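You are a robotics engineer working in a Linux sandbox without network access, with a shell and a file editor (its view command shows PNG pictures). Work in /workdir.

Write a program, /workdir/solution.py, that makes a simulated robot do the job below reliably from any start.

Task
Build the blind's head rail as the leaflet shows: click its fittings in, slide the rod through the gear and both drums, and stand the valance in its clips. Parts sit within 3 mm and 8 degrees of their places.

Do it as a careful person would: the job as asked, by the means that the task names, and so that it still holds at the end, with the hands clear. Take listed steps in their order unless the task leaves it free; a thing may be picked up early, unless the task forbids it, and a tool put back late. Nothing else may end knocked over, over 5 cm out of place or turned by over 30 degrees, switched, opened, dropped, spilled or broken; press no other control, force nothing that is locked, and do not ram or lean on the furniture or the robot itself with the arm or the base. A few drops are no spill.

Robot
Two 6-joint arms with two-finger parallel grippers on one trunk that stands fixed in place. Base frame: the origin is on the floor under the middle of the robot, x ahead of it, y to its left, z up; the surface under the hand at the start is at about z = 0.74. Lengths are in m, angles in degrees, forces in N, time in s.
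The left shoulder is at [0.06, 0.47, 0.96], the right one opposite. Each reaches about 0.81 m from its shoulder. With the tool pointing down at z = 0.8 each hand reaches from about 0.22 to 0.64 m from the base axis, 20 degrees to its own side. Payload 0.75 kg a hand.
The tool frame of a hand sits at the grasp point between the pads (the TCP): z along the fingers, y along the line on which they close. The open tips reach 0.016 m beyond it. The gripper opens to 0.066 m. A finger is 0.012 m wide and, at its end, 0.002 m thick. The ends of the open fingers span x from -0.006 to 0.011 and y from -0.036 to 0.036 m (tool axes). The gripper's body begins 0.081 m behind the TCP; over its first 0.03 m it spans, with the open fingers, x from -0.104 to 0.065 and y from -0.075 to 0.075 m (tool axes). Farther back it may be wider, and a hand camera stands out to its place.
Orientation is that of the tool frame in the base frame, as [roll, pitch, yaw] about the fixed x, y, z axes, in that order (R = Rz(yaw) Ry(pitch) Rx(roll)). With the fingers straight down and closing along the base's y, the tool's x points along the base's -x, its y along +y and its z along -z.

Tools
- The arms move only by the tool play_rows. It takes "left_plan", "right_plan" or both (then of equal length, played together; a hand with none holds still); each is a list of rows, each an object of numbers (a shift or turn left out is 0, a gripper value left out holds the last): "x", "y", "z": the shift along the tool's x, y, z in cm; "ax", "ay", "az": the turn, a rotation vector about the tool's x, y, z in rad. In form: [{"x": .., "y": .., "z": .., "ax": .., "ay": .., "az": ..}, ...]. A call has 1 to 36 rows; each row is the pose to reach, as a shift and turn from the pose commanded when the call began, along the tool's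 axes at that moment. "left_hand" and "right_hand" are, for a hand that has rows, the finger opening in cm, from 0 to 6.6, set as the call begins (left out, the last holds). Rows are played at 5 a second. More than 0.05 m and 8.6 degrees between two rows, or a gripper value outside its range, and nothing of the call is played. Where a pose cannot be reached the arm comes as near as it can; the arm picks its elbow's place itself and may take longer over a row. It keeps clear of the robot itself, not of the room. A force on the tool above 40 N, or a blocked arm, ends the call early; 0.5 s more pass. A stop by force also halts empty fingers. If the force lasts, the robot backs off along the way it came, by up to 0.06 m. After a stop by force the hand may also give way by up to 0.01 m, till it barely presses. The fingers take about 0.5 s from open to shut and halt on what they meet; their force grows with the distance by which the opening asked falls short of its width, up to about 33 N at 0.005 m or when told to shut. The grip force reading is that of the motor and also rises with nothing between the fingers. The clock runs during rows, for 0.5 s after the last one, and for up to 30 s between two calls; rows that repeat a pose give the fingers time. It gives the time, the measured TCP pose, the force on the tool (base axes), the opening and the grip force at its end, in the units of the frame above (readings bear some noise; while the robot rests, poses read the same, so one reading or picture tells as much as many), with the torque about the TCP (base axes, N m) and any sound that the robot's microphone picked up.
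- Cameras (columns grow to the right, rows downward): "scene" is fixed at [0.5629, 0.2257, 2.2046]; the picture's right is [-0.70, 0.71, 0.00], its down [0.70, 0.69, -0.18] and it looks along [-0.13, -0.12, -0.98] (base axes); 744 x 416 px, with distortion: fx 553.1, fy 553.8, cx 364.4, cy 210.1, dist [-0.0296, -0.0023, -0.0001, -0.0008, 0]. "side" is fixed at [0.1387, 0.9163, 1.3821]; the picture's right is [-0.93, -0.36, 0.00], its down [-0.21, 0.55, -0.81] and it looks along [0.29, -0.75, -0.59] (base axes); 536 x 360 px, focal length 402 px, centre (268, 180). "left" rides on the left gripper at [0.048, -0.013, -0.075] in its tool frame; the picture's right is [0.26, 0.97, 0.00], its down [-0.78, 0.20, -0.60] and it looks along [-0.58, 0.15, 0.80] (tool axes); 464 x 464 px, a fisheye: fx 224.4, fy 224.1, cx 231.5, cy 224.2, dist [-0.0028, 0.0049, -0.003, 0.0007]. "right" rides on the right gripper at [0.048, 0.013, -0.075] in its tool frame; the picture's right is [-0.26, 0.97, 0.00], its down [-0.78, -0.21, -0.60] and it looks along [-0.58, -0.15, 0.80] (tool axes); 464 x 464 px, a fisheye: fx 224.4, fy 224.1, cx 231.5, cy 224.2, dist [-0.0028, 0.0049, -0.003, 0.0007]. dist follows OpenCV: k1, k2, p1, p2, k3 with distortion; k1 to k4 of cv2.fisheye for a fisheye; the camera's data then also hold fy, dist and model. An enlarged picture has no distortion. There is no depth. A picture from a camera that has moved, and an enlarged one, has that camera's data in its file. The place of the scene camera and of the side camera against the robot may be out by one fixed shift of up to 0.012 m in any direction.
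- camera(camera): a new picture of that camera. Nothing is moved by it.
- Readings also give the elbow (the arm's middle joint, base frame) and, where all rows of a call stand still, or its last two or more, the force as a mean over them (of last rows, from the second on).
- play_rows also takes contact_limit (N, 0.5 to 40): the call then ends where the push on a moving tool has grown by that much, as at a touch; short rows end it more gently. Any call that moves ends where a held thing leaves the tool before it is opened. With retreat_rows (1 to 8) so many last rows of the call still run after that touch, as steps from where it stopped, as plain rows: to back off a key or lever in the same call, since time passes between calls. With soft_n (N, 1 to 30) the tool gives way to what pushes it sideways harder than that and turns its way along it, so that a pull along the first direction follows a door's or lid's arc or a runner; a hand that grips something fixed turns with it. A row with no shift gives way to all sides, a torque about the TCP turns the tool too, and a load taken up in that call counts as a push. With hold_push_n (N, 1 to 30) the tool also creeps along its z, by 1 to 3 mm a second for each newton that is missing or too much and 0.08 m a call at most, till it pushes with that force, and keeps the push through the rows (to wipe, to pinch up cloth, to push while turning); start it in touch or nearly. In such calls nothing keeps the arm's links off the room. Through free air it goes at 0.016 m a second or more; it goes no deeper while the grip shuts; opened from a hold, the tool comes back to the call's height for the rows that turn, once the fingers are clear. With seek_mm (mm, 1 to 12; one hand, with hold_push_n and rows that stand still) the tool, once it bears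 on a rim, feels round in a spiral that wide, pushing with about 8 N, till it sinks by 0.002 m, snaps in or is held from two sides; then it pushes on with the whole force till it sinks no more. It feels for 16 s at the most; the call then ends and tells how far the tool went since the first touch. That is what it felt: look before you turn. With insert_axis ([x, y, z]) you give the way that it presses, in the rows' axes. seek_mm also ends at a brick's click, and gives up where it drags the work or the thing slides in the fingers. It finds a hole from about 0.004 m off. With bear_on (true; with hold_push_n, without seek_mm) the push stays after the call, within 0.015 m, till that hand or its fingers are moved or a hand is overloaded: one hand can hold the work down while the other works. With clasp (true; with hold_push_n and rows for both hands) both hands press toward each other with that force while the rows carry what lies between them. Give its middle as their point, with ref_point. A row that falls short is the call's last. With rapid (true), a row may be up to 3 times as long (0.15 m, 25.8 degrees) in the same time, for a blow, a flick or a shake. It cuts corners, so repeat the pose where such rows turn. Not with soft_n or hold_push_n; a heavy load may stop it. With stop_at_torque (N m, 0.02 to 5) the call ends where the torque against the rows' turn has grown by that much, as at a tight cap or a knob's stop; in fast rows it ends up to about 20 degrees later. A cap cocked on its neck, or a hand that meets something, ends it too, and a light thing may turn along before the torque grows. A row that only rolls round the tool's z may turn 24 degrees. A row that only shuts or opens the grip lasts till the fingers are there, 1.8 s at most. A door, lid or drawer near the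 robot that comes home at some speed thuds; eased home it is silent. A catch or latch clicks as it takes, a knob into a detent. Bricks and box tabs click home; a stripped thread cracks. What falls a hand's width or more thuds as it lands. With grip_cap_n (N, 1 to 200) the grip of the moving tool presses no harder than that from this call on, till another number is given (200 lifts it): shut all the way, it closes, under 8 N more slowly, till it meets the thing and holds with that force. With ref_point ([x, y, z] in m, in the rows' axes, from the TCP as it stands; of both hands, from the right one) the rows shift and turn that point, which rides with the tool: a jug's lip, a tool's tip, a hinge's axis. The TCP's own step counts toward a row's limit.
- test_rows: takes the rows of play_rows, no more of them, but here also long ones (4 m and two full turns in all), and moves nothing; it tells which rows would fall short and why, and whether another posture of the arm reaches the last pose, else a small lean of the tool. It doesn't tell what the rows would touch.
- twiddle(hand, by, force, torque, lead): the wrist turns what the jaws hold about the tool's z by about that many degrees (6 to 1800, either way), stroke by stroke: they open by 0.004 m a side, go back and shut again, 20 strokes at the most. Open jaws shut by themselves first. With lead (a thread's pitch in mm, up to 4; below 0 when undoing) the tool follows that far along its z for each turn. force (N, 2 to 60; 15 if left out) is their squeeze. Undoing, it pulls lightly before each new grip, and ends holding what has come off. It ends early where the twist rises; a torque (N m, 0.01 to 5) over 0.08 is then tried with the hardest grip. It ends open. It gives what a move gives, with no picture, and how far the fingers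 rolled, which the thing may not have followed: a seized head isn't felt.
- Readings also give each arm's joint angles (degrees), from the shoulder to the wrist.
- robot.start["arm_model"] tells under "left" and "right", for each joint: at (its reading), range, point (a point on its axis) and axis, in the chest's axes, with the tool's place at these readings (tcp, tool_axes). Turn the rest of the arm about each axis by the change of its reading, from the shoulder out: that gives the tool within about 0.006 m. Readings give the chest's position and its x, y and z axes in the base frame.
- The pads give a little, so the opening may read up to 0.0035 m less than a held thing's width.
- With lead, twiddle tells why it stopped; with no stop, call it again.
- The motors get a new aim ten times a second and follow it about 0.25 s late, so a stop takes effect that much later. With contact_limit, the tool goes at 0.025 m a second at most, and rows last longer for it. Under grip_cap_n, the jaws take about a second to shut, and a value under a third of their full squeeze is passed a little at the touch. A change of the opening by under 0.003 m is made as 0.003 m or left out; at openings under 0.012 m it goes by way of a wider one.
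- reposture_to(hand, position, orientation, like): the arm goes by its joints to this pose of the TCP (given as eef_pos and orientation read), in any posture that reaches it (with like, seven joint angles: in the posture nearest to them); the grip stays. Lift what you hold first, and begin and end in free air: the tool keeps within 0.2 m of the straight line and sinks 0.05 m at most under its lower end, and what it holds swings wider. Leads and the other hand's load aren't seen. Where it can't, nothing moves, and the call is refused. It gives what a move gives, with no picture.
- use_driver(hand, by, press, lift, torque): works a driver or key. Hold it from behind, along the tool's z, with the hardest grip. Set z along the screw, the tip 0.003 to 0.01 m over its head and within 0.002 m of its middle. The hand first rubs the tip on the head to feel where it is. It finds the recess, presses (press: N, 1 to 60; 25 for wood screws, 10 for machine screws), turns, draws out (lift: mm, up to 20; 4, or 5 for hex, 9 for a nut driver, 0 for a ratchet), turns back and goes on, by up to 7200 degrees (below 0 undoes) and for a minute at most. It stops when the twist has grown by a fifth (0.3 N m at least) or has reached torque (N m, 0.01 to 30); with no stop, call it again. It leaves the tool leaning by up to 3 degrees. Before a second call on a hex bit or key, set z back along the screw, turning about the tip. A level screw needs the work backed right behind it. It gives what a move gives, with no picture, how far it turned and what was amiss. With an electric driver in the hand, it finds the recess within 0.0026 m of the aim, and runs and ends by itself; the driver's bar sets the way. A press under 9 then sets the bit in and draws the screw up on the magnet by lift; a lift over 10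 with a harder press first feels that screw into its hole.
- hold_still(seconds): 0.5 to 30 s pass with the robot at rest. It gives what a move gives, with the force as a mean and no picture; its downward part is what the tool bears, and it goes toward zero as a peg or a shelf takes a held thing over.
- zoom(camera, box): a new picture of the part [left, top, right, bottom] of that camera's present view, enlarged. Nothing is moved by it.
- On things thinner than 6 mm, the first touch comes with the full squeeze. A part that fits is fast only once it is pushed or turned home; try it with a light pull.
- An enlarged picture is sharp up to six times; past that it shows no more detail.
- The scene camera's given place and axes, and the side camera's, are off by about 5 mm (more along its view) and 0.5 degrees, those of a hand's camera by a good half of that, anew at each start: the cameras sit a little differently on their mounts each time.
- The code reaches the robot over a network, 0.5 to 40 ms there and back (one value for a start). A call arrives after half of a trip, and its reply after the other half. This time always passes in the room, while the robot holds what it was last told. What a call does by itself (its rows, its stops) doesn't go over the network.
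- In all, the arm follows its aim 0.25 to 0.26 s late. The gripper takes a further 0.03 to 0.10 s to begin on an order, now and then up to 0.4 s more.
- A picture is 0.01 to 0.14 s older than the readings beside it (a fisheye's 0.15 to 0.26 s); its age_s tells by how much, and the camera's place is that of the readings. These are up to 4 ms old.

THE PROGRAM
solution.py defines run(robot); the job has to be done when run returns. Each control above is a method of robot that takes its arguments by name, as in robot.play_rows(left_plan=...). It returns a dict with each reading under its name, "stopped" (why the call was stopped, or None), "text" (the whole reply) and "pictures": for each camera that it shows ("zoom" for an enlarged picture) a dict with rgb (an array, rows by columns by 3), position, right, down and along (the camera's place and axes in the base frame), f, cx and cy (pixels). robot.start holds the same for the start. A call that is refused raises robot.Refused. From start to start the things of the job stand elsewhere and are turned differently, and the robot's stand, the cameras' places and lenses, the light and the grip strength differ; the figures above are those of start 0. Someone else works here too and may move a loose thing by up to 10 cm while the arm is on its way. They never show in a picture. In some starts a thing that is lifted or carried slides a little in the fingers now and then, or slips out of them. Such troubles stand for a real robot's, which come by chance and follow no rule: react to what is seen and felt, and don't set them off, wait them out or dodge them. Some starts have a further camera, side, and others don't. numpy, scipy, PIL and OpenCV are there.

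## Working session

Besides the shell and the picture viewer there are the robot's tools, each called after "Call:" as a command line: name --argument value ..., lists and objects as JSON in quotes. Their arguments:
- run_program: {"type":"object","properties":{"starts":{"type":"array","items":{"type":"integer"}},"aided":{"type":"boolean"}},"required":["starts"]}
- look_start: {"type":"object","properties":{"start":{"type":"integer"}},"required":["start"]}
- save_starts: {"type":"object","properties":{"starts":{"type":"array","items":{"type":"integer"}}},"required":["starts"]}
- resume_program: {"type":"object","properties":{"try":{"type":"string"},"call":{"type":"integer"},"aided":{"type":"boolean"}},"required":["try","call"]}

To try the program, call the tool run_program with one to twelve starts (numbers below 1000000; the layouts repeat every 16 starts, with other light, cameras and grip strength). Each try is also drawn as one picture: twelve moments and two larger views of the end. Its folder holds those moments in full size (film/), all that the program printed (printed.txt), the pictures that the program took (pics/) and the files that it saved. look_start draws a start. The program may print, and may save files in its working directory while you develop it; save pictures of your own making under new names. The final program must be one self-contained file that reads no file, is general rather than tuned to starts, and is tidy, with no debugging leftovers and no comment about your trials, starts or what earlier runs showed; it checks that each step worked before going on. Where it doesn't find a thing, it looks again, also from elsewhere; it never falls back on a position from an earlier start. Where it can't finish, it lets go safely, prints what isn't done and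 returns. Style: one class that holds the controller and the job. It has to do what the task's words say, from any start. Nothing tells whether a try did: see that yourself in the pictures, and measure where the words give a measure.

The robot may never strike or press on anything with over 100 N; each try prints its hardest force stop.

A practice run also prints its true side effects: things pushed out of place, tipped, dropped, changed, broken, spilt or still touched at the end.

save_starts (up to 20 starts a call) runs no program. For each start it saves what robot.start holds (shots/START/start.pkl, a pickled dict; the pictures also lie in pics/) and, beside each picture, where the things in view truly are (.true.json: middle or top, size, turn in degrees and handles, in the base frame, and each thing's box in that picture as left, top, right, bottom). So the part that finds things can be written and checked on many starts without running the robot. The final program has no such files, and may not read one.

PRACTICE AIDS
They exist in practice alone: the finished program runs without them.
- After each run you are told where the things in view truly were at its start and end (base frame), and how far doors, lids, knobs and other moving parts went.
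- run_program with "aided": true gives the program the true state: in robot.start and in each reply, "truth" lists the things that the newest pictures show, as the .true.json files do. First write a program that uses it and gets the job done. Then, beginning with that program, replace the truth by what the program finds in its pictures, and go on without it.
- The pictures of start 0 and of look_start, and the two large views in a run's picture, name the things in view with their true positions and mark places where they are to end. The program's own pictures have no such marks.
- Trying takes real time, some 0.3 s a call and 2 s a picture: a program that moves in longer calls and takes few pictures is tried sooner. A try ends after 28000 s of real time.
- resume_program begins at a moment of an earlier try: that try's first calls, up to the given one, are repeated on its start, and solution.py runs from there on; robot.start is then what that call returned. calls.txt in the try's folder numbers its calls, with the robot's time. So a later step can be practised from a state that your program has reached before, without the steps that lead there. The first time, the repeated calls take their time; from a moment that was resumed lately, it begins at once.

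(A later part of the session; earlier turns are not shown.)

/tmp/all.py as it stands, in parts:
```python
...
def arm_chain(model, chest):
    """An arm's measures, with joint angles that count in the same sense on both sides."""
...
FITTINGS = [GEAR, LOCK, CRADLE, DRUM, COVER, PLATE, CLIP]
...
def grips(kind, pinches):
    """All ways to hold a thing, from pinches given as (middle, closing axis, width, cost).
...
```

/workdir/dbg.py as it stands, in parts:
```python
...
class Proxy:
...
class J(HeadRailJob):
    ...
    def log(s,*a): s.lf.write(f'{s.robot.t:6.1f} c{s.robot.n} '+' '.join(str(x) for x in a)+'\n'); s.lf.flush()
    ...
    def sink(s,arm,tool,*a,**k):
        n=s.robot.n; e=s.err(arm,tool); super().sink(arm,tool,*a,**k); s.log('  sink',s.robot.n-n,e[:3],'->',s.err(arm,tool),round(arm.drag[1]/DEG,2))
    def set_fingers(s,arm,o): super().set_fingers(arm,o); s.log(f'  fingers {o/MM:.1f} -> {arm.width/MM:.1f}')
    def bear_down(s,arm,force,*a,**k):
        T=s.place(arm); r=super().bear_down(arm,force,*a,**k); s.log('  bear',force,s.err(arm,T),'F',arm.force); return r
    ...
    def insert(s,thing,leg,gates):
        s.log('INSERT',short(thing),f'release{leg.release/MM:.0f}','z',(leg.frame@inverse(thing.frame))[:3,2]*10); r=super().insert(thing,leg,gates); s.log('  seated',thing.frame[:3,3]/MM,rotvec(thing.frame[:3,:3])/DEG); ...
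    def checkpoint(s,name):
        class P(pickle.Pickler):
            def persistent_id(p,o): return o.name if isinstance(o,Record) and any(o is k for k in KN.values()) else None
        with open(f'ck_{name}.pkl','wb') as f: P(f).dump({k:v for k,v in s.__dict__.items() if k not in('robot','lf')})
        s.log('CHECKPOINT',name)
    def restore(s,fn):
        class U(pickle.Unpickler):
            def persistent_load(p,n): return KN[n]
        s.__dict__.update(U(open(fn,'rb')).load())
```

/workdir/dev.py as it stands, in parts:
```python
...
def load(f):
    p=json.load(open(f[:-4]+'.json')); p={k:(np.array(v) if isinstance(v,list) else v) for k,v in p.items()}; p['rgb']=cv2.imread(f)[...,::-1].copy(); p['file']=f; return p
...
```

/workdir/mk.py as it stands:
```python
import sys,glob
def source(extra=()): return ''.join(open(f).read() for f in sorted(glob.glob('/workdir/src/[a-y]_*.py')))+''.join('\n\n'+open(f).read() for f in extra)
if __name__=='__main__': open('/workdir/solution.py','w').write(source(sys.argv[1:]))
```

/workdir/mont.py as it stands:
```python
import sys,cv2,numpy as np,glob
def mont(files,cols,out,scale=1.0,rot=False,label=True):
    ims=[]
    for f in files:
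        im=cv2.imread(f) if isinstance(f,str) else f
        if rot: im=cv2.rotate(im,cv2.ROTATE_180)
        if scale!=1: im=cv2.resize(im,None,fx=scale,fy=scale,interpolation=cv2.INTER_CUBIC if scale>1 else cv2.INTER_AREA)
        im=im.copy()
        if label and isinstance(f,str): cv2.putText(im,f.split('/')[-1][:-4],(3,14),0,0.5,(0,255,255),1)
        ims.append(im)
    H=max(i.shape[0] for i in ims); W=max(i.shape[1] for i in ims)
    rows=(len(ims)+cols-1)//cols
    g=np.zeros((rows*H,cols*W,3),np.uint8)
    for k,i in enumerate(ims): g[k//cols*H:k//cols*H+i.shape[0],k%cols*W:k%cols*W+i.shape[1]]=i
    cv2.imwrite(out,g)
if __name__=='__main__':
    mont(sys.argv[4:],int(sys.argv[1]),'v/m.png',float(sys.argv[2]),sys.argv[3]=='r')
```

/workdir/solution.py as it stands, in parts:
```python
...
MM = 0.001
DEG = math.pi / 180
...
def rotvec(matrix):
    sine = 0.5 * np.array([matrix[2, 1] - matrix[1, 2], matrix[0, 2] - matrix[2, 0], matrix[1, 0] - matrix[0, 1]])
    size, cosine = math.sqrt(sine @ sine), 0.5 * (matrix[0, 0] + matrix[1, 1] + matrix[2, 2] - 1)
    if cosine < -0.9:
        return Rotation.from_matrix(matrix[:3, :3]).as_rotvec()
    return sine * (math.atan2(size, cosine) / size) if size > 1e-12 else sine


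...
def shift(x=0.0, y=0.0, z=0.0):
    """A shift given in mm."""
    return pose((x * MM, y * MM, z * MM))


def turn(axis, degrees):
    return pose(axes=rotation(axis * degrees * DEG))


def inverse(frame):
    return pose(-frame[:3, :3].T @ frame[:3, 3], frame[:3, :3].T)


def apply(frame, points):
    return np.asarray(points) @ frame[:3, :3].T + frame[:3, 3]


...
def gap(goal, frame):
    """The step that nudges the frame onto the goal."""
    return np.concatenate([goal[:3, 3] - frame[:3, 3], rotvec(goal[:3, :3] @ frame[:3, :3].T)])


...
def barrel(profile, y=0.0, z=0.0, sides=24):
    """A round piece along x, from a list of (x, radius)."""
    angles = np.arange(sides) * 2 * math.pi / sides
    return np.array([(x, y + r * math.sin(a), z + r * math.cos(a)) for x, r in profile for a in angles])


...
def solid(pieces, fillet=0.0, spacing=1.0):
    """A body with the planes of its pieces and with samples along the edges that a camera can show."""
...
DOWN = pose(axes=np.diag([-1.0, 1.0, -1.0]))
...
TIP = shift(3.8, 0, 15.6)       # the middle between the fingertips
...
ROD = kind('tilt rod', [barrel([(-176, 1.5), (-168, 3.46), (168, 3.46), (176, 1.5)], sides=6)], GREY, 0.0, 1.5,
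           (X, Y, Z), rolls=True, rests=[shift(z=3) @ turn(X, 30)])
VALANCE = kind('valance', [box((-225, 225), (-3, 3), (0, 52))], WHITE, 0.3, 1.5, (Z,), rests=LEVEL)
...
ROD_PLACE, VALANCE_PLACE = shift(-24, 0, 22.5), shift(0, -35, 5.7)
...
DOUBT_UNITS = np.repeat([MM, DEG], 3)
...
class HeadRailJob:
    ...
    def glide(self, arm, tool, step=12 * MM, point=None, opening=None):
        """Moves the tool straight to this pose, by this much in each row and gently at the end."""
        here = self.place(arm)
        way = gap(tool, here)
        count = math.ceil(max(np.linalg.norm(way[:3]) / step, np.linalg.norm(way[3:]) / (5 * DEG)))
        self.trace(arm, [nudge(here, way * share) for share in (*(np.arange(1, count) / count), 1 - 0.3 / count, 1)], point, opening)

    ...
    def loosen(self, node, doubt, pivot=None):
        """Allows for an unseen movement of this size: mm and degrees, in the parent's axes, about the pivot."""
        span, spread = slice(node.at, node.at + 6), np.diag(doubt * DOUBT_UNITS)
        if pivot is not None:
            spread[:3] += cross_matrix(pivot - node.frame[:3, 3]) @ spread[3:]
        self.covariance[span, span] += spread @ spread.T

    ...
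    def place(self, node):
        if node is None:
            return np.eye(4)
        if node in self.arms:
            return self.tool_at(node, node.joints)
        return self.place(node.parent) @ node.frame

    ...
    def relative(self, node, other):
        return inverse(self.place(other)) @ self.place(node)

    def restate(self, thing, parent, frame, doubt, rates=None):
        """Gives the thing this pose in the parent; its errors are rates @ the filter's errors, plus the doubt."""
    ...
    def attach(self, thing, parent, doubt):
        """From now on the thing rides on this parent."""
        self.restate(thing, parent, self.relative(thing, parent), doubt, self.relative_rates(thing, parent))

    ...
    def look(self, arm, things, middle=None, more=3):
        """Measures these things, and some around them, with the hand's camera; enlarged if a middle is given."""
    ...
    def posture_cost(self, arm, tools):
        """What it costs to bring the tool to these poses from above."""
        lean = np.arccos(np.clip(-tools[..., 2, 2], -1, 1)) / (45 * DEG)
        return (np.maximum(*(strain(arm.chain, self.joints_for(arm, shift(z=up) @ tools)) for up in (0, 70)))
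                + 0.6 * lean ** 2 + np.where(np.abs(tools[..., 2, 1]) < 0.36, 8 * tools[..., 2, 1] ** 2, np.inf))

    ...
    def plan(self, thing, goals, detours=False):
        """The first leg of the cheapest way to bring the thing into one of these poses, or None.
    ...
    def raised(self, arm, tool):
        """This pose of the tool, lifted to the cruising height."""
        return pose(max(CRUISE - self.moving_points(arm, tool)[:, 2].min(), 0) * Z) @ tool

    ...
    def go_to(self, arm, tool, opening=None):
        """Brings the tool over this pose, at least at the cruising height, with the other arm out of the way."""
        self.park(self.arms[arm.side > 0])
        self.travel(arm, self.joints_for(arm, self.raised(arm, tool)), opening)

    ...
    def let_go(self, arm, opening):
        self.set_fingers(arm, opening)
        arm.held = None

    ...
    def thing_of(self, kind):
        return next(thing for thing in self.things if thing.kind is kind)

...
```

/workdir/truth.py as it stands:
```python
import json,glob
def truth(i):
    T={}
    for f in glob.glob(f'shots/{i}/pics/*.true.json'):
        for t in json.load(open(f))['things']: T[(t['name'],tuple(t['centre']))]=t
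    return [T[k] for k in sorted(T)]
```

View /workdir/v/m.png

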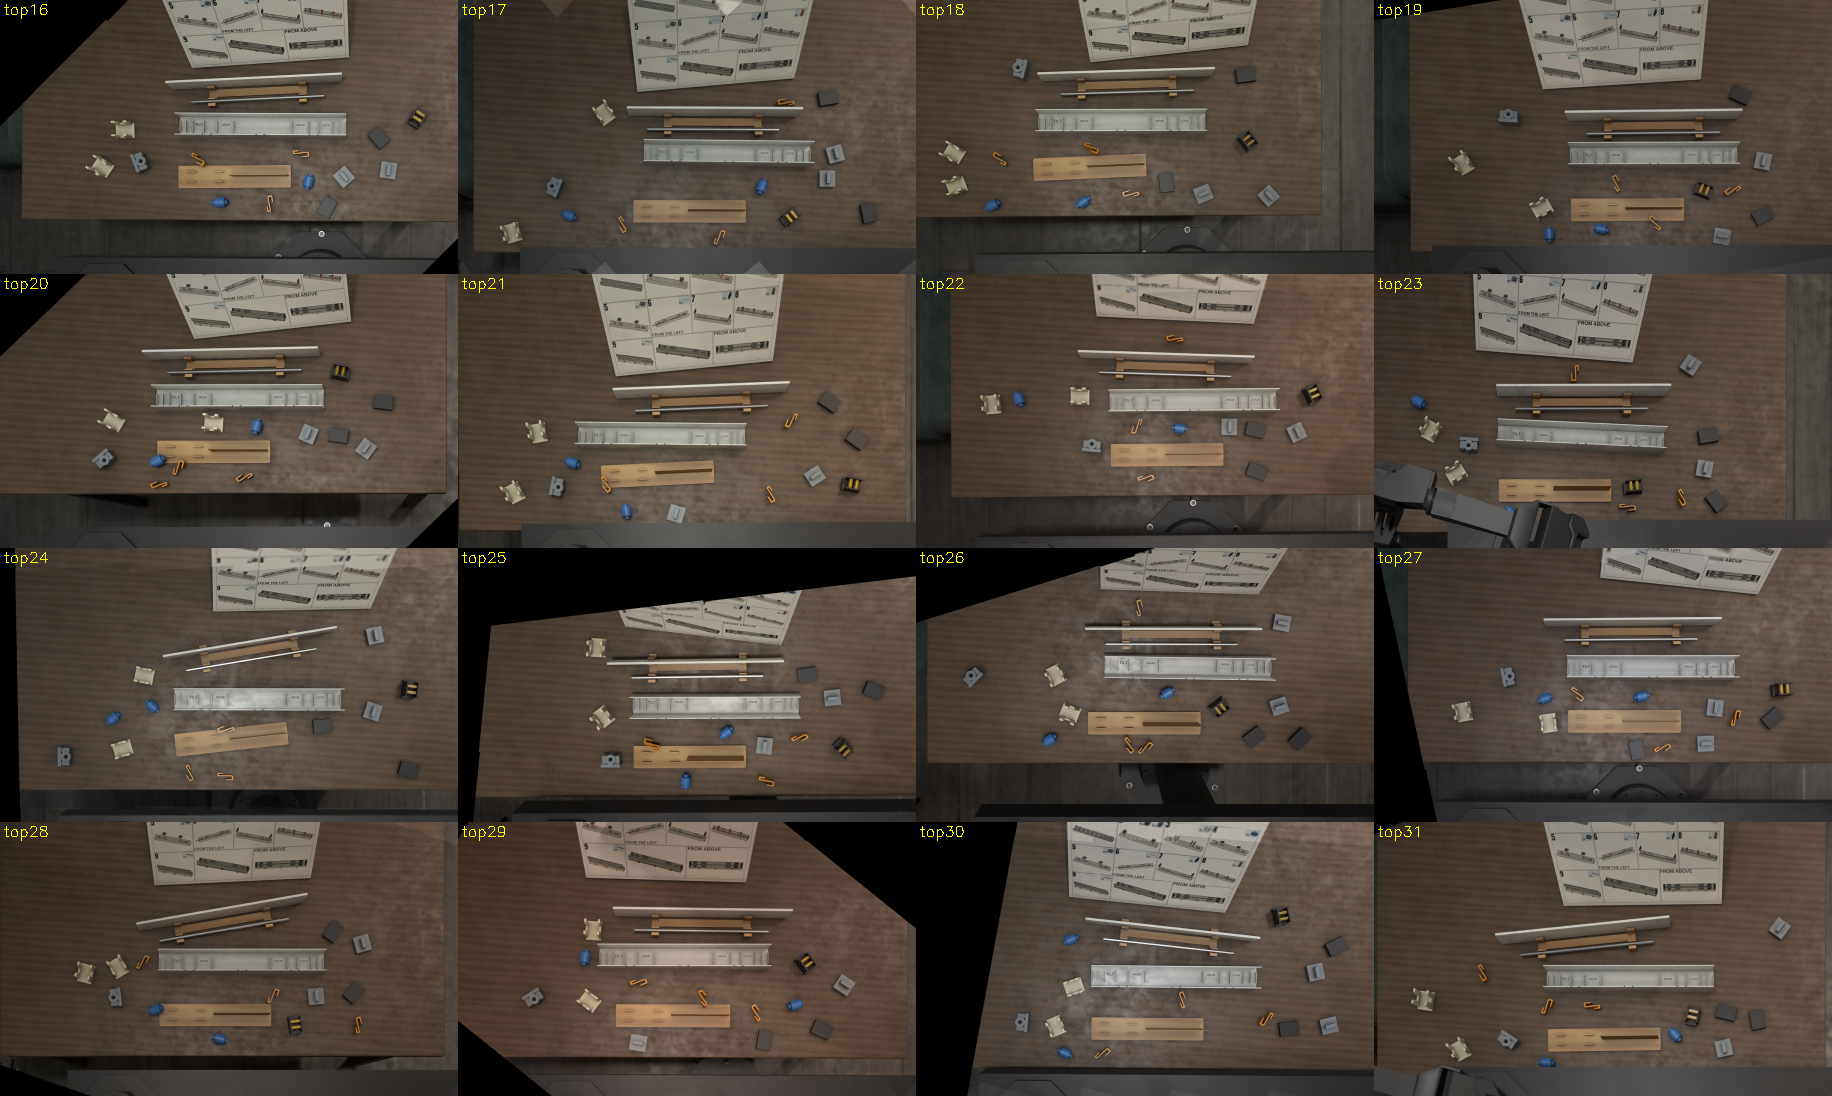

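```bash
cd /workdir && cp -r src /tmp/src_ctx4 && mkdir -p bak && cp -r src bak/src_ctx4 && python3 - <<'EOF'
from dev import *
L=pickle.load(open(glob.glob('shots/*/start.pkl')[0],'rb'))
c=arm_chain(L['arm_model']['left'],L['chest position']); print(c)
for k in FITTINGS: print(k.name,len(k.grips.tools),len(k.rests),[np.round(r[2,:3],2) for r in k.rests])
EOF
ls runs/021_start25 runs/021_start25/ov | head -40; tail -30 runs/021_start25/log.txt | cut -c1-200; cat x7.py
```

```text
namespace(signs=array([-1.,  1.,  1., -1.,  1., -1.]), shoulder=array([0.06, 0.47, 0.96]), upper=np.float64(0.3058395821341639), fore=np.float64(0.3000645763831512), hand=np.float64(0.1997425593107288), kink=0.19597136467747006, low=array([-3.05, -1.82,  0.03, -3.05, -1.83, -3.05]), high=array([3.05, 1.22, 3.11, 3.05, 2.2 , 3.05]))
tilt gear 244 4 [array([-1., -0., -0.]), array([0., 0., 1.]), array([ 0.  , -0.99, -0.11]), array([-0.  , -0.22, -0.98])]
cord lock 288 4 [array([0., 0., 1.]), array([-0., -0., -1.]), array([-1.,  0.,  0.]), array([ 0.  , -0.98, -0.21])]
drum cradle 604 4 [array([0., 0., 1.]), array([ 0.,  0., -1.]), array([-1., -0., -0.]), array([ 0.  , -0.99, -0.15])]
ladder drum 192 2 [array([0., 0., 1.]), array([-1.,  0.,  0.])]
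drum cover 272 3 [array([0., 0., 1.]), array([-0., -0., -1.]), array([ 0.53,  0.  , -0.85])]
end plate 974 3 [array([-1.,  0.,  0.]), array([0., 0., 1.]), array([-0.,  1., -0.])]
valance clip 390 5 [array([-1., -0., -0.]), array([ 1., -0., -0.]), array([ 0.  , -0.96,  0.28]), array([ 0.  ,  0.89, -0.47]), array([ 0.,  1., -0.])]
runs/021_start25:
calls.log
calls.txt
ck_prep.pkl
ck_s0.pkl
ck_s1.pkl
ck_s10.pkl
ck_s2.pkl
ck_s3.pkl
ck_s4.pkl
ck_s5.pkl
ck_s6.pkl
ck_s7.pkl
ck_s8.pkl
ck_s9.pkl
film
film.png
log.txt
ov
pics
printed.txt
solution.py

runs/021_start25/ov:
001.jpg
002.jpg
003.jpg
004.jpg
005.jpg
006.jpg
007.jpg
008.jpg
009.jpg
010.jpg
011.jpg
012.jpg
013.jpg
014.jpg
015.jpg
016.jpg
 816.0 c413   in hand [ 0.2  0.6 -0.6  1.  -0.2 -0.3]
 816.0 c413 INSERT clip release25 z [-0.2  7.1 -7. ]
 821.5 c415   look88 clip58[ 0.  -0.   0.1] rail84[-0.3  0.  -0. ] boar62 gear48 rest54
 824.3 c417   look89 clip61[-0. -0.  0.] rail77[-0.  -0.6 -0. ] cove48 boar61 crad48
 830.1 c421   sink 4 [-0.9  1.1 18.8] -> [-0.5 -0.5  2.4  0.2 -0.3  0. ] 0.86
 830.1 c421    gate 13 1.4 [ 0.4 -0.3  1.4  0.3  0.2  0. ]
 833.0 c423   bear [ -0.  -0. -14.] [-0.1  0.2 -0.  -0.1 -0.1  0. ] F [ 1.5 -1.4  0. ]
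 834.9 c424 SOUND heard: snap
 835.8 c425   bear [ -0.  -0. -28.] [ 0.  -0.  -1.5 -0.2 -0.2  0.1] F [-1.6 -0.3  0.6]
 837.1 c426   fingers 25.4 -> 25.6
 839.4 c428   look90 clip52[-0.8  0.3 -0.3] rail83[ 0.1  0.8 -0.4] cove49 boar56 gear53
 839.4 c428   seated [-138.5  -29.2    1.6] [-0.4  0.4 -0.1]
 839.4 c428 CHECKPOINT s10
 839.4 c428 PICK clip left w9 o25 legs2 cost5.5 [317.5 302.8 753.1] z [-2.9 -0.3 -9.6]
 850.3 c431   look91 clip21[-0.1  0.4 -0. ] boar64[-0.3  0.5 -0.1] rail64 rod57
 850.3 c431 Traceback (most recent call last):
  File "solution.py", line 1604, in run
    for k,step in enumerate(BEFORE_ROD+AFTER_ROD): j.fit_part(*step); j.checkpoint(f's{k}')
                                                   ~~~~~~~~~~^^^^^^^
  File "solution.py", line 1534, in fit_part
    self.pick(thing, leg)
    ~~~~~~~~~^^^^^^^^^^^^
  File "solution.py", line 1584, in pick
    s.log('PICK',short(thing),leg.arm.name,f'w{leg.width/MM:.0f} o{leg.opening/MM:.0f} legs{leg.legs} cost{leg.cost:.1f}',s.place(thing)[:3,3]/MM,'z',(s.place(thing)@leg.grip)[:3,2]*10); super().pick(
                                                                                                                                                                                           ~~~~~~~~~~~~^
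  File "solution.py", line 1450, in pick
    raise RuntimeError(f'the {thing.kind.name} is not where it was')
RuntimeError: the valance clip is not where it was

 850.3 c431 real 1144.8636062145233
def run(robot):
    j=J(robot); out=[]; rng=np.random.default_rng(1)
    for arm in j.arms: j.take_over(arm)
    arm=j.arms[0]; j.park(j.arms[1])
    q0=solve_joints(arm.chain,pose((0.45,0.27,0.83))@turn(Y,-8)@DOWN); j.travel(arm,q0); base=q0-sag(arm.chain,q0); e=np.eye(6)*DEG
    def go(tag,aims): j.play(arm,aims); out.append((tag,aims[-1]-base,arm.joints-q0))
    for k in range(14): go('zero',[base])
    for k in range(14): go('zero6',[base]*6)
    for k in range(14): go('back',[base+e[3]+e[4]]*2+[base])
    for k in range(14): go('back6',[base+e[3]+e[4]]*2+[base]*6)
    for k in range(14): go('tiny',[base+1e-3*k*e[3]])
    for k in range(28): go('stair',[base+0.04*k*(e[3]+e[4])])
    for k in range(14): go('ramp',[base+(e[3]+e[4])*(1-i/10) for i in range(11)])
    for k in range(14):
        j.read(j.robot.hold_still(seconds=1)); out.append(('hold',0*base,arm.joints-q0))
    pickle.dump(out,open('log.pkl','wb'))
```

```bash
cd /workdir && cat > x8.py <<'EOF'
AXIS=23.7
def rod_grips():
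    tools=[shift(x) @ turn(X, roll) @ turn(Y, -lean) @ turn(Z, 0) @ DOWN @ shift(z=4) @ inverse(TIP) for x in (0,-25,-50) for roll in range(-45,46,15) for lean in range(0,46,5)]
    costs=[ (abs(x+25)/50)*0.5 for x in (0,-25,-50) for roll in range(-45,46,15) for lean in range(0,46,5)]
    return Record(tools=np.array(tools),widths=np.full(len(tools),6*MM),costs=np.array(costs))
ROD.grips=rod_grips()
ROD.body=solid([barrel([(-176, 1.5), (-168, 3.2), (168, 3.2), (176, 1.5)], sides=16)],0,1.5)
VALANCE.grips=grips(VALANCE,[((x,0,45),Y,6,x/60) for x in (0,30,60)])
class K(J):
    def tipx(s): return apply(s.relative(s.rod,s.rail),(0.176,0,0))/MM
    def slide(s,arm,tip,roll,step=6*MM):
        tool=s.place(s.rail)@shift(tip-176,0,AXIS)@turn(X,roll)@inverse(s.rod.frame)
        s.glide(arm,tool,step,apply(s.rod.frame,(0.176,0,0)))
        s.log('  slide',tip,s.tipx(),rotvec(s.relative(s.rod,s.rail)[:3,:3])/DEG,'F',arm.force)
    def lookrod(s,arm):
        s.loosen(s.rail,(2,0.7,0,0,0,0.2)); s.loosen(s.rod,(0.3,0.1,0.3,0.1,0.3,0.2),TIP[:3,3])
        s.look(arm,[s.rod,s.rail],apply(s.place(s.rod),(0.15,0,0))); s.log('  seen',s.tipx(),s.place(s.rail)[:3,3]/MM)
    def thread(s,arm,until):
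        roll=rotvec(s.relative(s.rod,s.rail)[:3,:3])[0]/DEG
        for mouth in (-185,-120,80):
            if s.tipx()[0]<mouth+6 and until>mouth+12:
                for attempt in range(4):
                    s.slide(arm,mouth-10,roll); s.lookrod(arm)
                    s.slide(arm,mouth-4,roll,3*MM); s.slide(arm,mouth+12,roll,3*MM); s.lookrod(arm)
                    if s.tipx()[0]>mouth+6: break
                else: raise RuntimeError('blocked')
        s.slide(arm,until,roll)
    def rodstep(s):
        rod=s.rod=s.thing_of(ROD); rod.frame=rod.frame@turn(X,-30)
        goals=[s.place(s.rail)@shift(-200-176,0,AXIS)@turn(X,r) for r in range(-45,46,15)]
        leg=s.plan(rod,goals); arm=leg.arm
        s.log('ROD',arm.name,leg.cost,leg.opening,(leg.grip@TIP)[:3,3]/MM,(s.place(rod)@leg.grip)[:3,2],(leg.frame@leg.grip)[:3,2])
        s.go_to(arm,s.place(rod)@leg.grip,leg.opening)
        s.look(arm,[rod]); tool=s.place(rod)@leg.grip
        s.glide(arm,shift(z=14)@tool); s.look(arm,[rod]); tool=s.place(rod)@leg.grip
        s.sink(arm,tool,5*MM); s.set_fingers(arm,0)
        s.attach(rod,arm,np.zeros(6)); s.loosen(rod,(0.3,1,0.5,1,0.5,0.5),TIP[:3,3]); arm.held=rod
        s.glide(arm,s.raised(arm,s.place(arm))); s.look(arm,[rod],None,0); s.log('in hand',gap(leg.grip@rod.frame,np.eye(4))/DOUBT_UNITS)
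        goal=leg.frame@inverse(rod.frame)
        s.glide(arm,s.raised(arm,goal)); s.look(arm,[rod,s.rail])
        seat=shift(-200-176,0,AXIS)@turn(X,rotvec(s.relative(rod,s.rail)[:3,:3])[0]/DEG)
        s.glide(arm,s.place(s.rail)@seat@inverse(rod.frame),8*MM)
        s.checkpoint('rod0')
        grip_x=(inverse(rod.frame)@TIP)[0,3]/MM
        s.thread(arm,-204+176-grip_x); s.lookrod(arm)
        for k in range(3):
            s.let_go(arm,0.02); tip=s.tipx()[0]
            s.restate(rod,s.rail,shift(tip-176,0,AXIS),(1,0.5,0.5,0,0.3,0.3))
            s.glide(arm,s.raised(arm,s.place(arm)),8*MM); s.look(arm,[rod,s.rail]); s.log('FREE',s.tipx(),rotvec(rod.frame[:3,:3])/DEG)
            s.checkpoint(f'rod{k+1}')
            if s.tipx()[0]>150: break
            c=[s.place(s.rail)@shift(-50,0,AXIS)@turn(X,r)@turn(Y,-l)@DOWN@shift(z=4)@inverse(TIP) for r in (-15,0,15) for l in (0,10,20,30)]
            far=s.place(s.rail)@shift(75)@inverse(s.place(s.rail))
            tool=min(c,key=lambda T:s.posture_cost(arm,T)+s.posture_cost(arm,far@T)); local=inverse(s.place(s.rail))@tool
            s.go_to(arm,tool,0.02); s.look(arm,[rod,s.rail]); tool=s.place(s.rail)@local
            s.glide(arm,shift(z=25)@tool); s.sink(arm,tool,5*MM); s.set_fingers(arm,0)
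            s.attach(rod,arm,np.zeros(6)); s.loosen(rod,(0.3,1,0.5,1,0.5,0.5),TIP[:3,3]); arm.held=rod
            s.thread(arm,min(s.tipx()[0]+75,153)); s.lookrod(arm)
    def valance(s):
        val=s.thing_of(VALANCE); leg=s.plan(val,[s.place(s.rail)@VALANCE_PLACE]); arm=leg.arm
        s.log('VAL',arm.name,leg.cost,leg.opening,(leg.grip@TIP)[:3,3]/MM,(s.place(val)@leg.grip)[:3,2])
        s.go_to(arm,s.place(val)@leg.grip,leg.opening)
        s.look(arm,[val]); tool=s.place(val)@leg.grip
        s.glide(arm,shift(z=16)@tool); s.look(arm,[val]); tool=s.place(val)@leg.grip
        s.sink(arm,tool,5*MM); s.set_fingers(arm,0)
        s.attach(val,arm,np.zeros(6)); s.loosen(val,(0.3,1,0.5,2,0.5,0.5),TIP[:3,3]); arm.held=val
        s.glide(arm,s.raised(arm,s.place(arm)),8*MM); s.look(arm,[val],None,0); s.log('in hand',gap(leg.grip@val.frame,np.eye(4))/DOUBT_UNITS)
        def goal(h,y=0): return s.place(s.rail)@shift(0,y,h)@VALANCE_PLACE@inverse(val.frame)
        def off(): return gap(s.relative(val,s.rail),VALANCE_PLACE)/DOUBT_UNITS
        s.glide(arm,s.raised(arm,goal(0,-3))); s.look(arm,[val,s.rail]); s.log('off',off())
        s.glide(arm,goal(44,-3),8*MM); s.sink(arm,goal(26,-3),4*MM); s.look(arm,[val,s.rail]); s.log('off',off())
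        s.glide(arm,goal(22,0.5),4*MM); s.log('off',off()); s.sink(arm,goal(-1,0.5),3*MM); s.log('off',off()); s.look(arm,[val,s.rail]); s.log('off',off())
        s.bear_down(arm,-10*Z,apply(s.place(arm),TIP[:3,3])); s.log('off',off())
        s.let_go(arm,0.02); s.restate(val,s.rail,VALANCE_PLACE,(2,1,2,2,0.5,0.3)); s.glide(arm,s.raised(arm,s.place(arm)),8*MM); s.look(arm,[val,s.rail]); s.log('off',off())
def run(robot):
    j=K.__new__(K); j.lf=open('log.txt','w'); os.makedirs('ov',exist_ok=True); j.robot=Proxy(robot); j.robot.n=277; t0=time.time()
    j.restore('/workdir/runs/021_start25/ck_s7.pkl')
    try:
        j.rodstep(); j.checkpoint('rod')
    except Exception: j.log(traceback.format_exc())
    j.log('real',time.time()-t0)
EOF
python3 mk.py dbg.py x8.py && python3 - <<'EOF'
import sys; sys.path.insert(0,'/workdir')
from solution import *
j=K.__new__(K); j.restore('/workdir/runs/021_start25/ck_s7.pkl')
rod=j.thing_of(ROD); rod.frame=rod.frame@turn(X,-30)
goals=[j.place(j.rail)@shift(-200-176,0,AXIS)@turn(X,r) for r in range(-45,46,15)]
leg=j.plan(rod,goals); print(leg.arm.name,leg.cost,leg.opening,(leg.grip@TIP)[:3,3]/MM,(j.place(rod)@leg.grip)[:3,:3],(leg.frame@leg.grip)[:3,2], j.place(rod))
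val=j.thing_of(VALANCE); leg=j.plan(val,[j.place(j.rail)@VALANCE_PLACE]); print(leg.arm.name,leg.cost,leg.opening,(leg.grip@TIP)[:3,3]/MM,(j.place(val)@leg.grip)[:3,:3])
EOF
sed -n 275,280p runs/021_start25/calls.txt
```

```text
left 0.0422281000722929 0.022 [-24.7   0.   -4. ] [[-0.   1.   0. ]
 [ 1.   0.  -0.1]
 [-0.1  0.  -1. ]] [ 0.  -0.1 -1. ] [[ 0.   1.  -0.   0.5]
 [-1.   0.   0.   0.2]
 [ 0.   0.   1.   0.8]
 [ 0.   0.   0.   1. ]]
left 0.22572986492284058 0.022 [ 0.4 -0.  42. ] [[ 0.  -1.   0. ]
 [-1.  -0.  -0.1]
 [ 0.1 -0.  -1. ]]
275 524.0 s play_rows
276 525.9 s play_rows
277 525.9 s zoom
278 539.6 s play_rows
279 543.2 s play_rows
280 543.2 s zoom
```

Call:
resume_program --try "021_start25" --call 277

```text
start 25: the program ran to its end; ended at 630 s after 61 calls; force stops 0; side effects: hr rod is still touched; picture: runs/022_start25/film.png
truly, at the start (base frame, m): head rail middle [0.42, 0.11, 0.761], turned -90.0 degrees; ladder drum middle [0.217, 0.189, 0.753], turned -3.0 degrees; ladder drum middle [0.347, 0.081, 0.753], turned 128.0 degrees; tilt rod middle [0.497, 0.158, 0.759], turned -89.0 degrees; valance middle [0.54, 0.158, 0.772], turned -89.0 degrees; tilt gear middle [0.276, 0.386, 0.753], turned 0.0 degrees; cord lock middle [0.302, -0.23, 0.756], turned -47.0 degrees; drum cradle middle [0.389, 0.41, 0.757], turned 128.0 degrees; drum cover middle [0.31, -0.02, 0.75], turned 84.0 degrees; end plate middle [0.456, -0.314, 0.745], turned 157.0 degrees; drum cradle middle [0.572, 0.424, 0.757], turned -93.0 degrees; drum cover middle [0.438, -0.202, 0.75], turned -175.0 degrees; end plate middle [0.499, -0.135, 0.745], turned 8.0 degrees; valance clip middle [0.316, 0.28, 0.752], turned -15.0 degrees; valance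 clip middle [0.217, -0.025, 0.748], turned 172.0 degrees; valance clip middle [0.332, -0.113, 0.748], turned -150.0 degrees
truly, at the end (base frame, m): head rail middle [0.421, 0.109, 0.761], turned -89.0 degrees; ladder drum middle [0.422, 0.008, 0.764], turned -89.0 degrees; ladder drum middle [0.419, 0.208, 0.764], turned -89.0 degrees; tilt rod middle [0.42, 0.134, 0.764], turned -89.0 degrees; valance middle [0.54, 0.158, 0.772], turned -89.0 degrees; tilt gear middle [0.419, 0.281, 0.76], turned 90.0 degrees; cord lock middle [0.423, -0.059, 0.759], turned 90.0 degrees; drum cradle middle [0.42, 0.209, 0.761], turned 91.0 degrees; drum cover middle [0.42, 0.209, 0.782], turned 91.0 degrees; end plate middle [0.456, -0.314, 0.745], turned 157.0 degrees; drum cradle middle [0.423, 0.009, 0.761], turned -89.0 degrees; drum cover middle [0.423, 0.009, 0.782], turned -90.0 degrees; end plate middle [0.499, -0.135, 0.745], turned 8.0 degrees; valance clip middle [0.316, 0.28, 0.752], turned -15.0 degrees; valance clip middle [0.217, -0.025, 0.748], turned 172.0 degrees; valance clip middle [0.332, -0.113, 0.748], turned -150.0 degrees
```

```bash
cd /workdir && cut -c1-200 runs/022_start25/log.txt; ls runs/022_start25/ov | tr '\n' ' '
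```

```text
   0.0 c277 ROD left 0.0422281000722929 0.022 [-24.7   0.   -4. ] [ 0.  -0.1 -1. ] [ 0.  -0.1 -1. ]
 545.2 c282   look61 rod49[ 0.1  0.1 -0.3] rest58[ 0.2  0.1 -0.4] rail83 vala89
 547.4 c284   look62 rod52[-0.3  0.1 -0. ] rail78[-0.3  0.  -0.1] rest64 cove58
 549.3 c285   sink 1 [ 0.   0.1 13.6] -> [ 0.7 -0.1 -0.2  0.2 -0.2  0.1] 0.69
 550.6 c286   fingers 0.0 -> 5.8
 552.9 c288   look63 rod58[-0.5  0.1 -0.5]
 552.9 c288 in hand [ 0.1 -0.6 -0.2 -0.4 -0.5 -0.1]
 559.9 c290   look64 rod39[ 0.   0.  -0.3] rail0[ 0. -0. -0.] boar26
 562.5 c291 CHECKPOINT rod0
 563.9 c292   slide -195 [-195.1   -1.7   22.6] [-0.8  0.1  0. ] F [-0.5 -0.1 -0.9]
 563.9 c293   look65 rod52[ 0.   0.  -0.1] rail0[-0. -0. -0.] boar25
 563.9 c293   seen [-195.1   -1.8   22.5] [415.8 110.6 740.1]
 565.7 c294   slide -189 [-189.2    0.    22.5] [-0.5  0.1 -0.1] F [ 0.8 -0.6 -1.8]
 568.0 c295   slide -173 [-174.1   -0.9   23.9] [-1.  -0.2 -0. ] F [-0.9  0.3  0.4]
 568.0 c296   look66 rod57[ 0.   0.  -0.2] rail0[-0. -0. -0.] boar28
 568.0 c296   seen [-174.2   -1.    23.8] [415.8 110.6 740.1]
 570.8 c297   slide -130 [-130.9   -1.3   22.7] [-1.  -0.1 -0.2] F [-0.2  0.6 -1.4]
 570.8 c298   look67 rod67[ 0.   0.  -0.1] rail0[-0.7  0.1 -0.1] boar40 clip5
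 570.8 c298   seen [-130.8   -0.9   22.7] [415.8 110.5 740.1]
 572.6 c299   slide -124 [-124.     0.2   23.2] [-0.5 -0.2 -0.2] F [ 2.7  0.1 -0.6]
 575.0 c300   slide -108 [-108.7   -0.2   23. ] [-0.8  0.1  0. ] F [ 0.4  2.  -1.3]
 575.0 c301   look68 rod65[ 0.1  0.  -0.1] rail74[ 0.4  0.2 -0.1] boar45 clip4
 575.0 c301   seen [-108.5   -0.4   23.2] [415.8 110.5 740.1]
 579.8 c302   slide -3.252310693919803 [-4.8  0.3 21.8] [-1.   0.2  0.2] F [ 1.5 -0.1 -1.3]
 579.8 c303   look69 rod66[ 0.  -0.  -0.1] rail68[ 0.7 -0.1  0.6] boar49 clip24
 579.8 c303   seen [-4.8 -0.2 21.3] [415.6 110.7 740.1]
 581.3 c304   fingers 20.0 -> 19.8
 584.1 c306   look70 rod42[-0.6  0.2 -0.6] rail69[-0.1  0.3 -0.6] boar55 rest48 vala91
 584.1 c306 FREE [-3.9  0.6 23.8] [ 0.  -0.1  0.2]
 584.1 c306 CHECKPOINT rod1
 586.8 c308   look71 rod52[-0.2  0.2 -0.3] rail79[-0.3 -0.4 -0.1] boar69 rest82 cove70
 590.8 c310   sink 1 [-0.1 -0.5 24.9] -> [ 0.2  0.5  0.2  0.2 -0.1 -0.1] 0.54
 592.2 c311   fingers 0.0 -> 5.8
 595.9 c312   slide 70.56926054148617 [70.  -0.5 24.3] [-0.1  0.1  0.1] F [-1.8  1.   0.4]
 595.9 c313   look72 rod73[ 0.3 -0.3 -1.6] rail57[ 0.1 -0.1  0.6]
 595.9 c313   seen [70.3 -0.9 22.1] [415.7 111.3 740.1]
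 597.3 c314   fingers 20.0 -> 19.8
 599.8 c316   look73 rod52[ 0.4 -0.8 -0.2] rail78[ 0.7 -0.7  0. ] rest71 boar72 vala93
 599.8 c316 FREE [70.4 -1.4 23.6] [ 0.   0.  -0.4]
 599.8 c316 CHECKPOINT rod2
 602.3 c318   look74 rod50[-0.  -0.5 -0.1] rail82[ 0.1 -0.4 -0.1] boar70 rest83 cove68
 606.5 c320   sink 1 [ 0.1 -0.6 25.7] -> [-0.4  0.7  0.1  0.3  0.1  0.1] 0.6
 607.9 c321   fingers 0.0 -> 5.8
 609.2 c322   slide 70 [69.8 -0.2 22.8] [0.1 0.2 0. ] F [-2.8  2.5  0.2]
 609.2 c323   look75 rod77[-0.3  0.   0.2] rail80[-0.3  0.   0.4] boar84
 609.2 c323   seen [69.8  0.2 22.7] [416.1 111.5 740.2]
 611.0 c324   slide 76 [75.6  0.3 23.3] [-0.2  0.1  0.2] F [ 2.7 -1.5 -0.6]
 613.3 c325   slide 92 [90.4  0.7 23.6] [-0.1  0.2  0.2] F [-0.1  0.9 -0.5]
 613.3 c326   look76 rod78[ 0.1 -0.  -0.2] rail80[ 1.3 -0.4  0.4] boar83
 613.3 c326   seen [90.1 -0.7 22.9] [417.1 111.5 740.2]
 616.5 c327   slide 145.52804338503725 [144.6   0.7  23.2] [0.1 0.3 0.3] F [-1.2  1.2 -0.4]
 616.5 c328   look77 rod79[ 0.  -0.  -0.2] rail62[ 0.1 -0.6  0. ] boar70 clip10
 616.5 c328   seen [144.    1.   23.1] [417.3 110.8 740.2]
 618.0 c329   fingers 20.0 -> 19.8
 620.5 c331   look78 rod53[-1.2  0.9 -0.9] rail80[-1.2  1.  -1. ] rest70 boar73 vala93
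 620.5 c331 FREE [144.   -0.6  23.6] [ 0.   0.  -0.2]
 620.5 c331 CHECKPOINT rod3
 623.0 c333   look79 rod54[ 0.  -0.6 -0.2] rail82[ 0.2 -0.6 -0.2] boar71 rest84 cove69
 627.0 c335   sink 1 [-0.8  0.7 24.5] -> [-0.7  0.4  0.7 -0.   0.1 -0.1] 0.69
 628.3 c336   fingers 0.0 -> 5.8
 629.9 c337   slide 153 [152.5   0.8  22.5] [-0.1  0.3  0.2] F [ 0.2  1.4 -1. ]
 629.9 c338   look80 rod78[-1.  -0.1  0.1] rail85[-0.  -0.3  0.6] boar74 clip60
 629.9 c338   seen [152.3  -0.6  22. ] [416.9 110.6 740.2]
 629.9 c338 CHECKPOINT rod
 629.9 c338 real 172.3372368812561
061.jpg 062.jpg 063.jpg 064.jpg 065.jpg 066.jpg 067.jpg 068.jpg 069.jpg 070.jpg 071.jpg 072.jpg 073.jpg 074.jpg 075.jpg 076.jpg 077.jpg 078.jpg 079.jpg 080.jpg 
```

```bash
cd /workdir && python3 mont.py 3 0.65 n runs/022_start25/ov/0{64,65,66,68,75,80}.jpg
```

```text
(no output)
```

View /workdir/v/m.png

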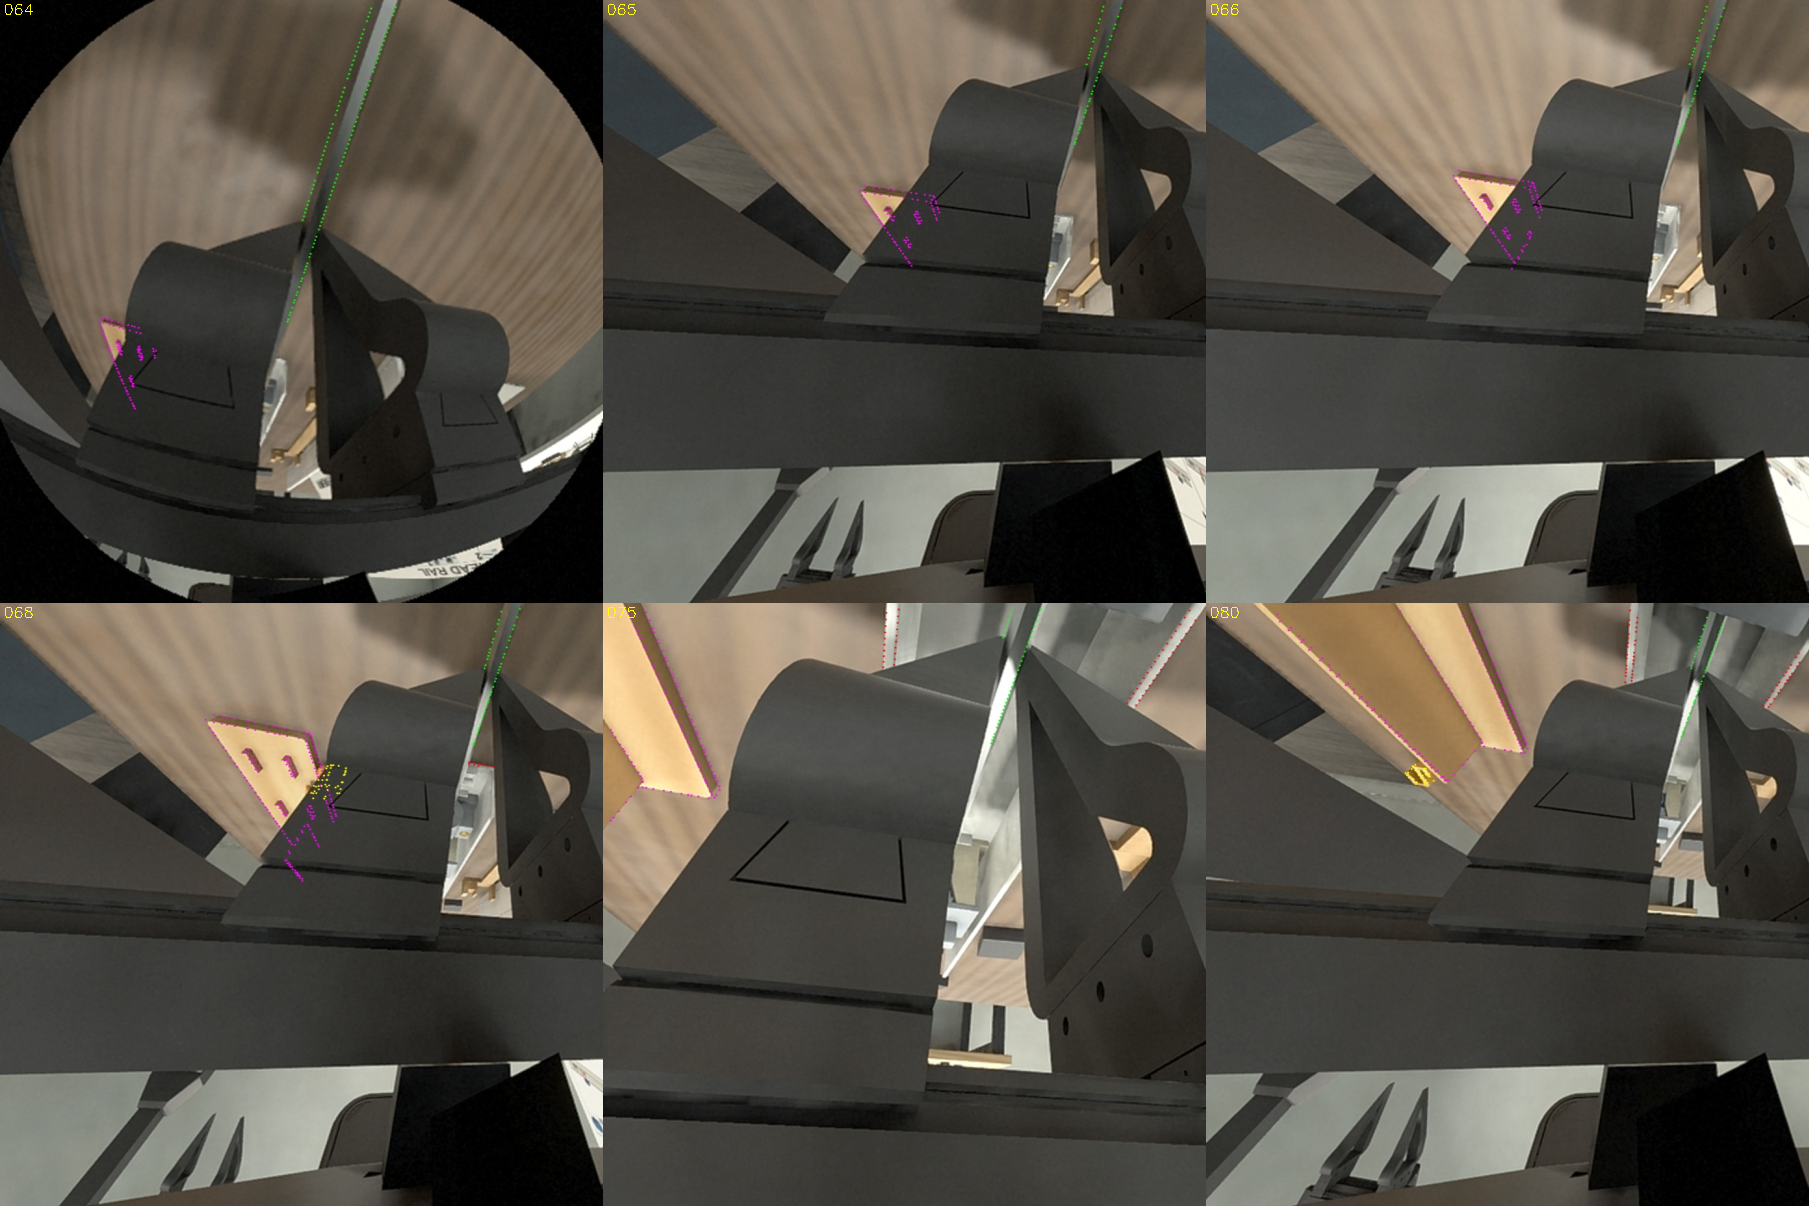

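```bash
cd /workdir && cat f1.py | head -30; cat truth.py; python3 mont.py 3 0.6 n runs/021_start29/ov/05[456].jpg runs/021_start25/ov/091.jpg; tail -12 runs/021_start29/log.txt | cut -c1-200 | head -5; grep -n -B6 STOP runs/021_start24/log.txt | cut -c1-250
```

```text
from dev import *
def LOG(s):
    return pickle.load(open(glob.glob(f'runs/01[67]_start{s}/log.pkl')[0],'rb'))
def topdown(L,res=0.0008,z=0.745,xr=(0.12,0.85),yr=(-0.42,0.8)):
    xs=np.arange(xr[1],xr[0],-res); ys=np.arange(yr[1],yr[0],-res)
    Yg,Xg=np.meshgrid(ys,xs); P=np.stack([Xg,Yg,np.full_like(Xg,z)],-1)
    acc=np.zeros(Xg.shape+(3,),np.float32); ws=np.zeros(Xg.shape,np.float32)
    for p,wt0 in [(L['scene'],1e-6)]+[(t,1) for t in L['tiles']]:
        uv=project(p,apply(inverse(camera_pose(p)),P)).astype(np.float32); h,w=p['rgb'].shape[:2]
        wt=wt0*np.clip(np.minimum(np.minimum(uv[...,0],w-1-uv[...,0]),np.minimum(uv[...,1],h-1-uv[...,1])),0,30)
        acc+=cv2.remap(p['rgb'],uv[...,0],uv[...,1],cv2.INTER_LINEAR)*wt[...,None]; ws+=wt
    return (acc/(ws[...,None]+1e-12)).clip(0,255).astype(np.uint8),xs,ys
if __name__=='__main__':
    for s in range(16,32):
        L=LOG(s); im,xs,ys=topdown(L); cv2.imwrite(f'v/top{s}.png',im[...,::-1]); print(s,len(L['tiles']),L['tiles'][0]['rgb'].shape,L['scene']['position'],L['scene']['along'],'side' in L['start']['pictures'])
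import json,glob
def truth(i):
    T={}
    for f in glob.glob(f'shots/{i}/pics/*.true.json'):
        for t in json.load(open(f))['things']: T[(t['name'],tuple(t['centre']))]=t
    return [T[k] for k in sorted(T)]
                                                   ~~~~~~~~~~^^^^^^^
  File "solution.py", line 1534, in fit_part
    self.pick(thing, leg)
    ~~~~~~~~~^^^^^^^^^^^^
  File "solution.py", line 1584, in pick
153- 500.8 c234   look51 cove71[ 0.9 -0.1 -0.5] boar87[ 0.5  0.2 -0.5] plat79
154- 504.6 c236   sink 1 [-0.1  0.  11.1] -> [ 0.2 -0.4  2.  -0.1 -0.   0.1] 0.55
155- 507.4 c238   fingers 0.0 -> 8.7
156- 509.9 c240   look52 cove54[ 0.3 -0.  -1.5]
157- 509.9 c240   in hand [ 0.  -0.3 -1.5  0.7  0.2  0.1]
158- 509.9 c240 INSERT cove release26 z [ -0.1  -0.  -10. ]
159: 515.0 c241 STOP stopped in row 20 (left hand): the held thing left the tool; the commanded pose is now the measured one
```

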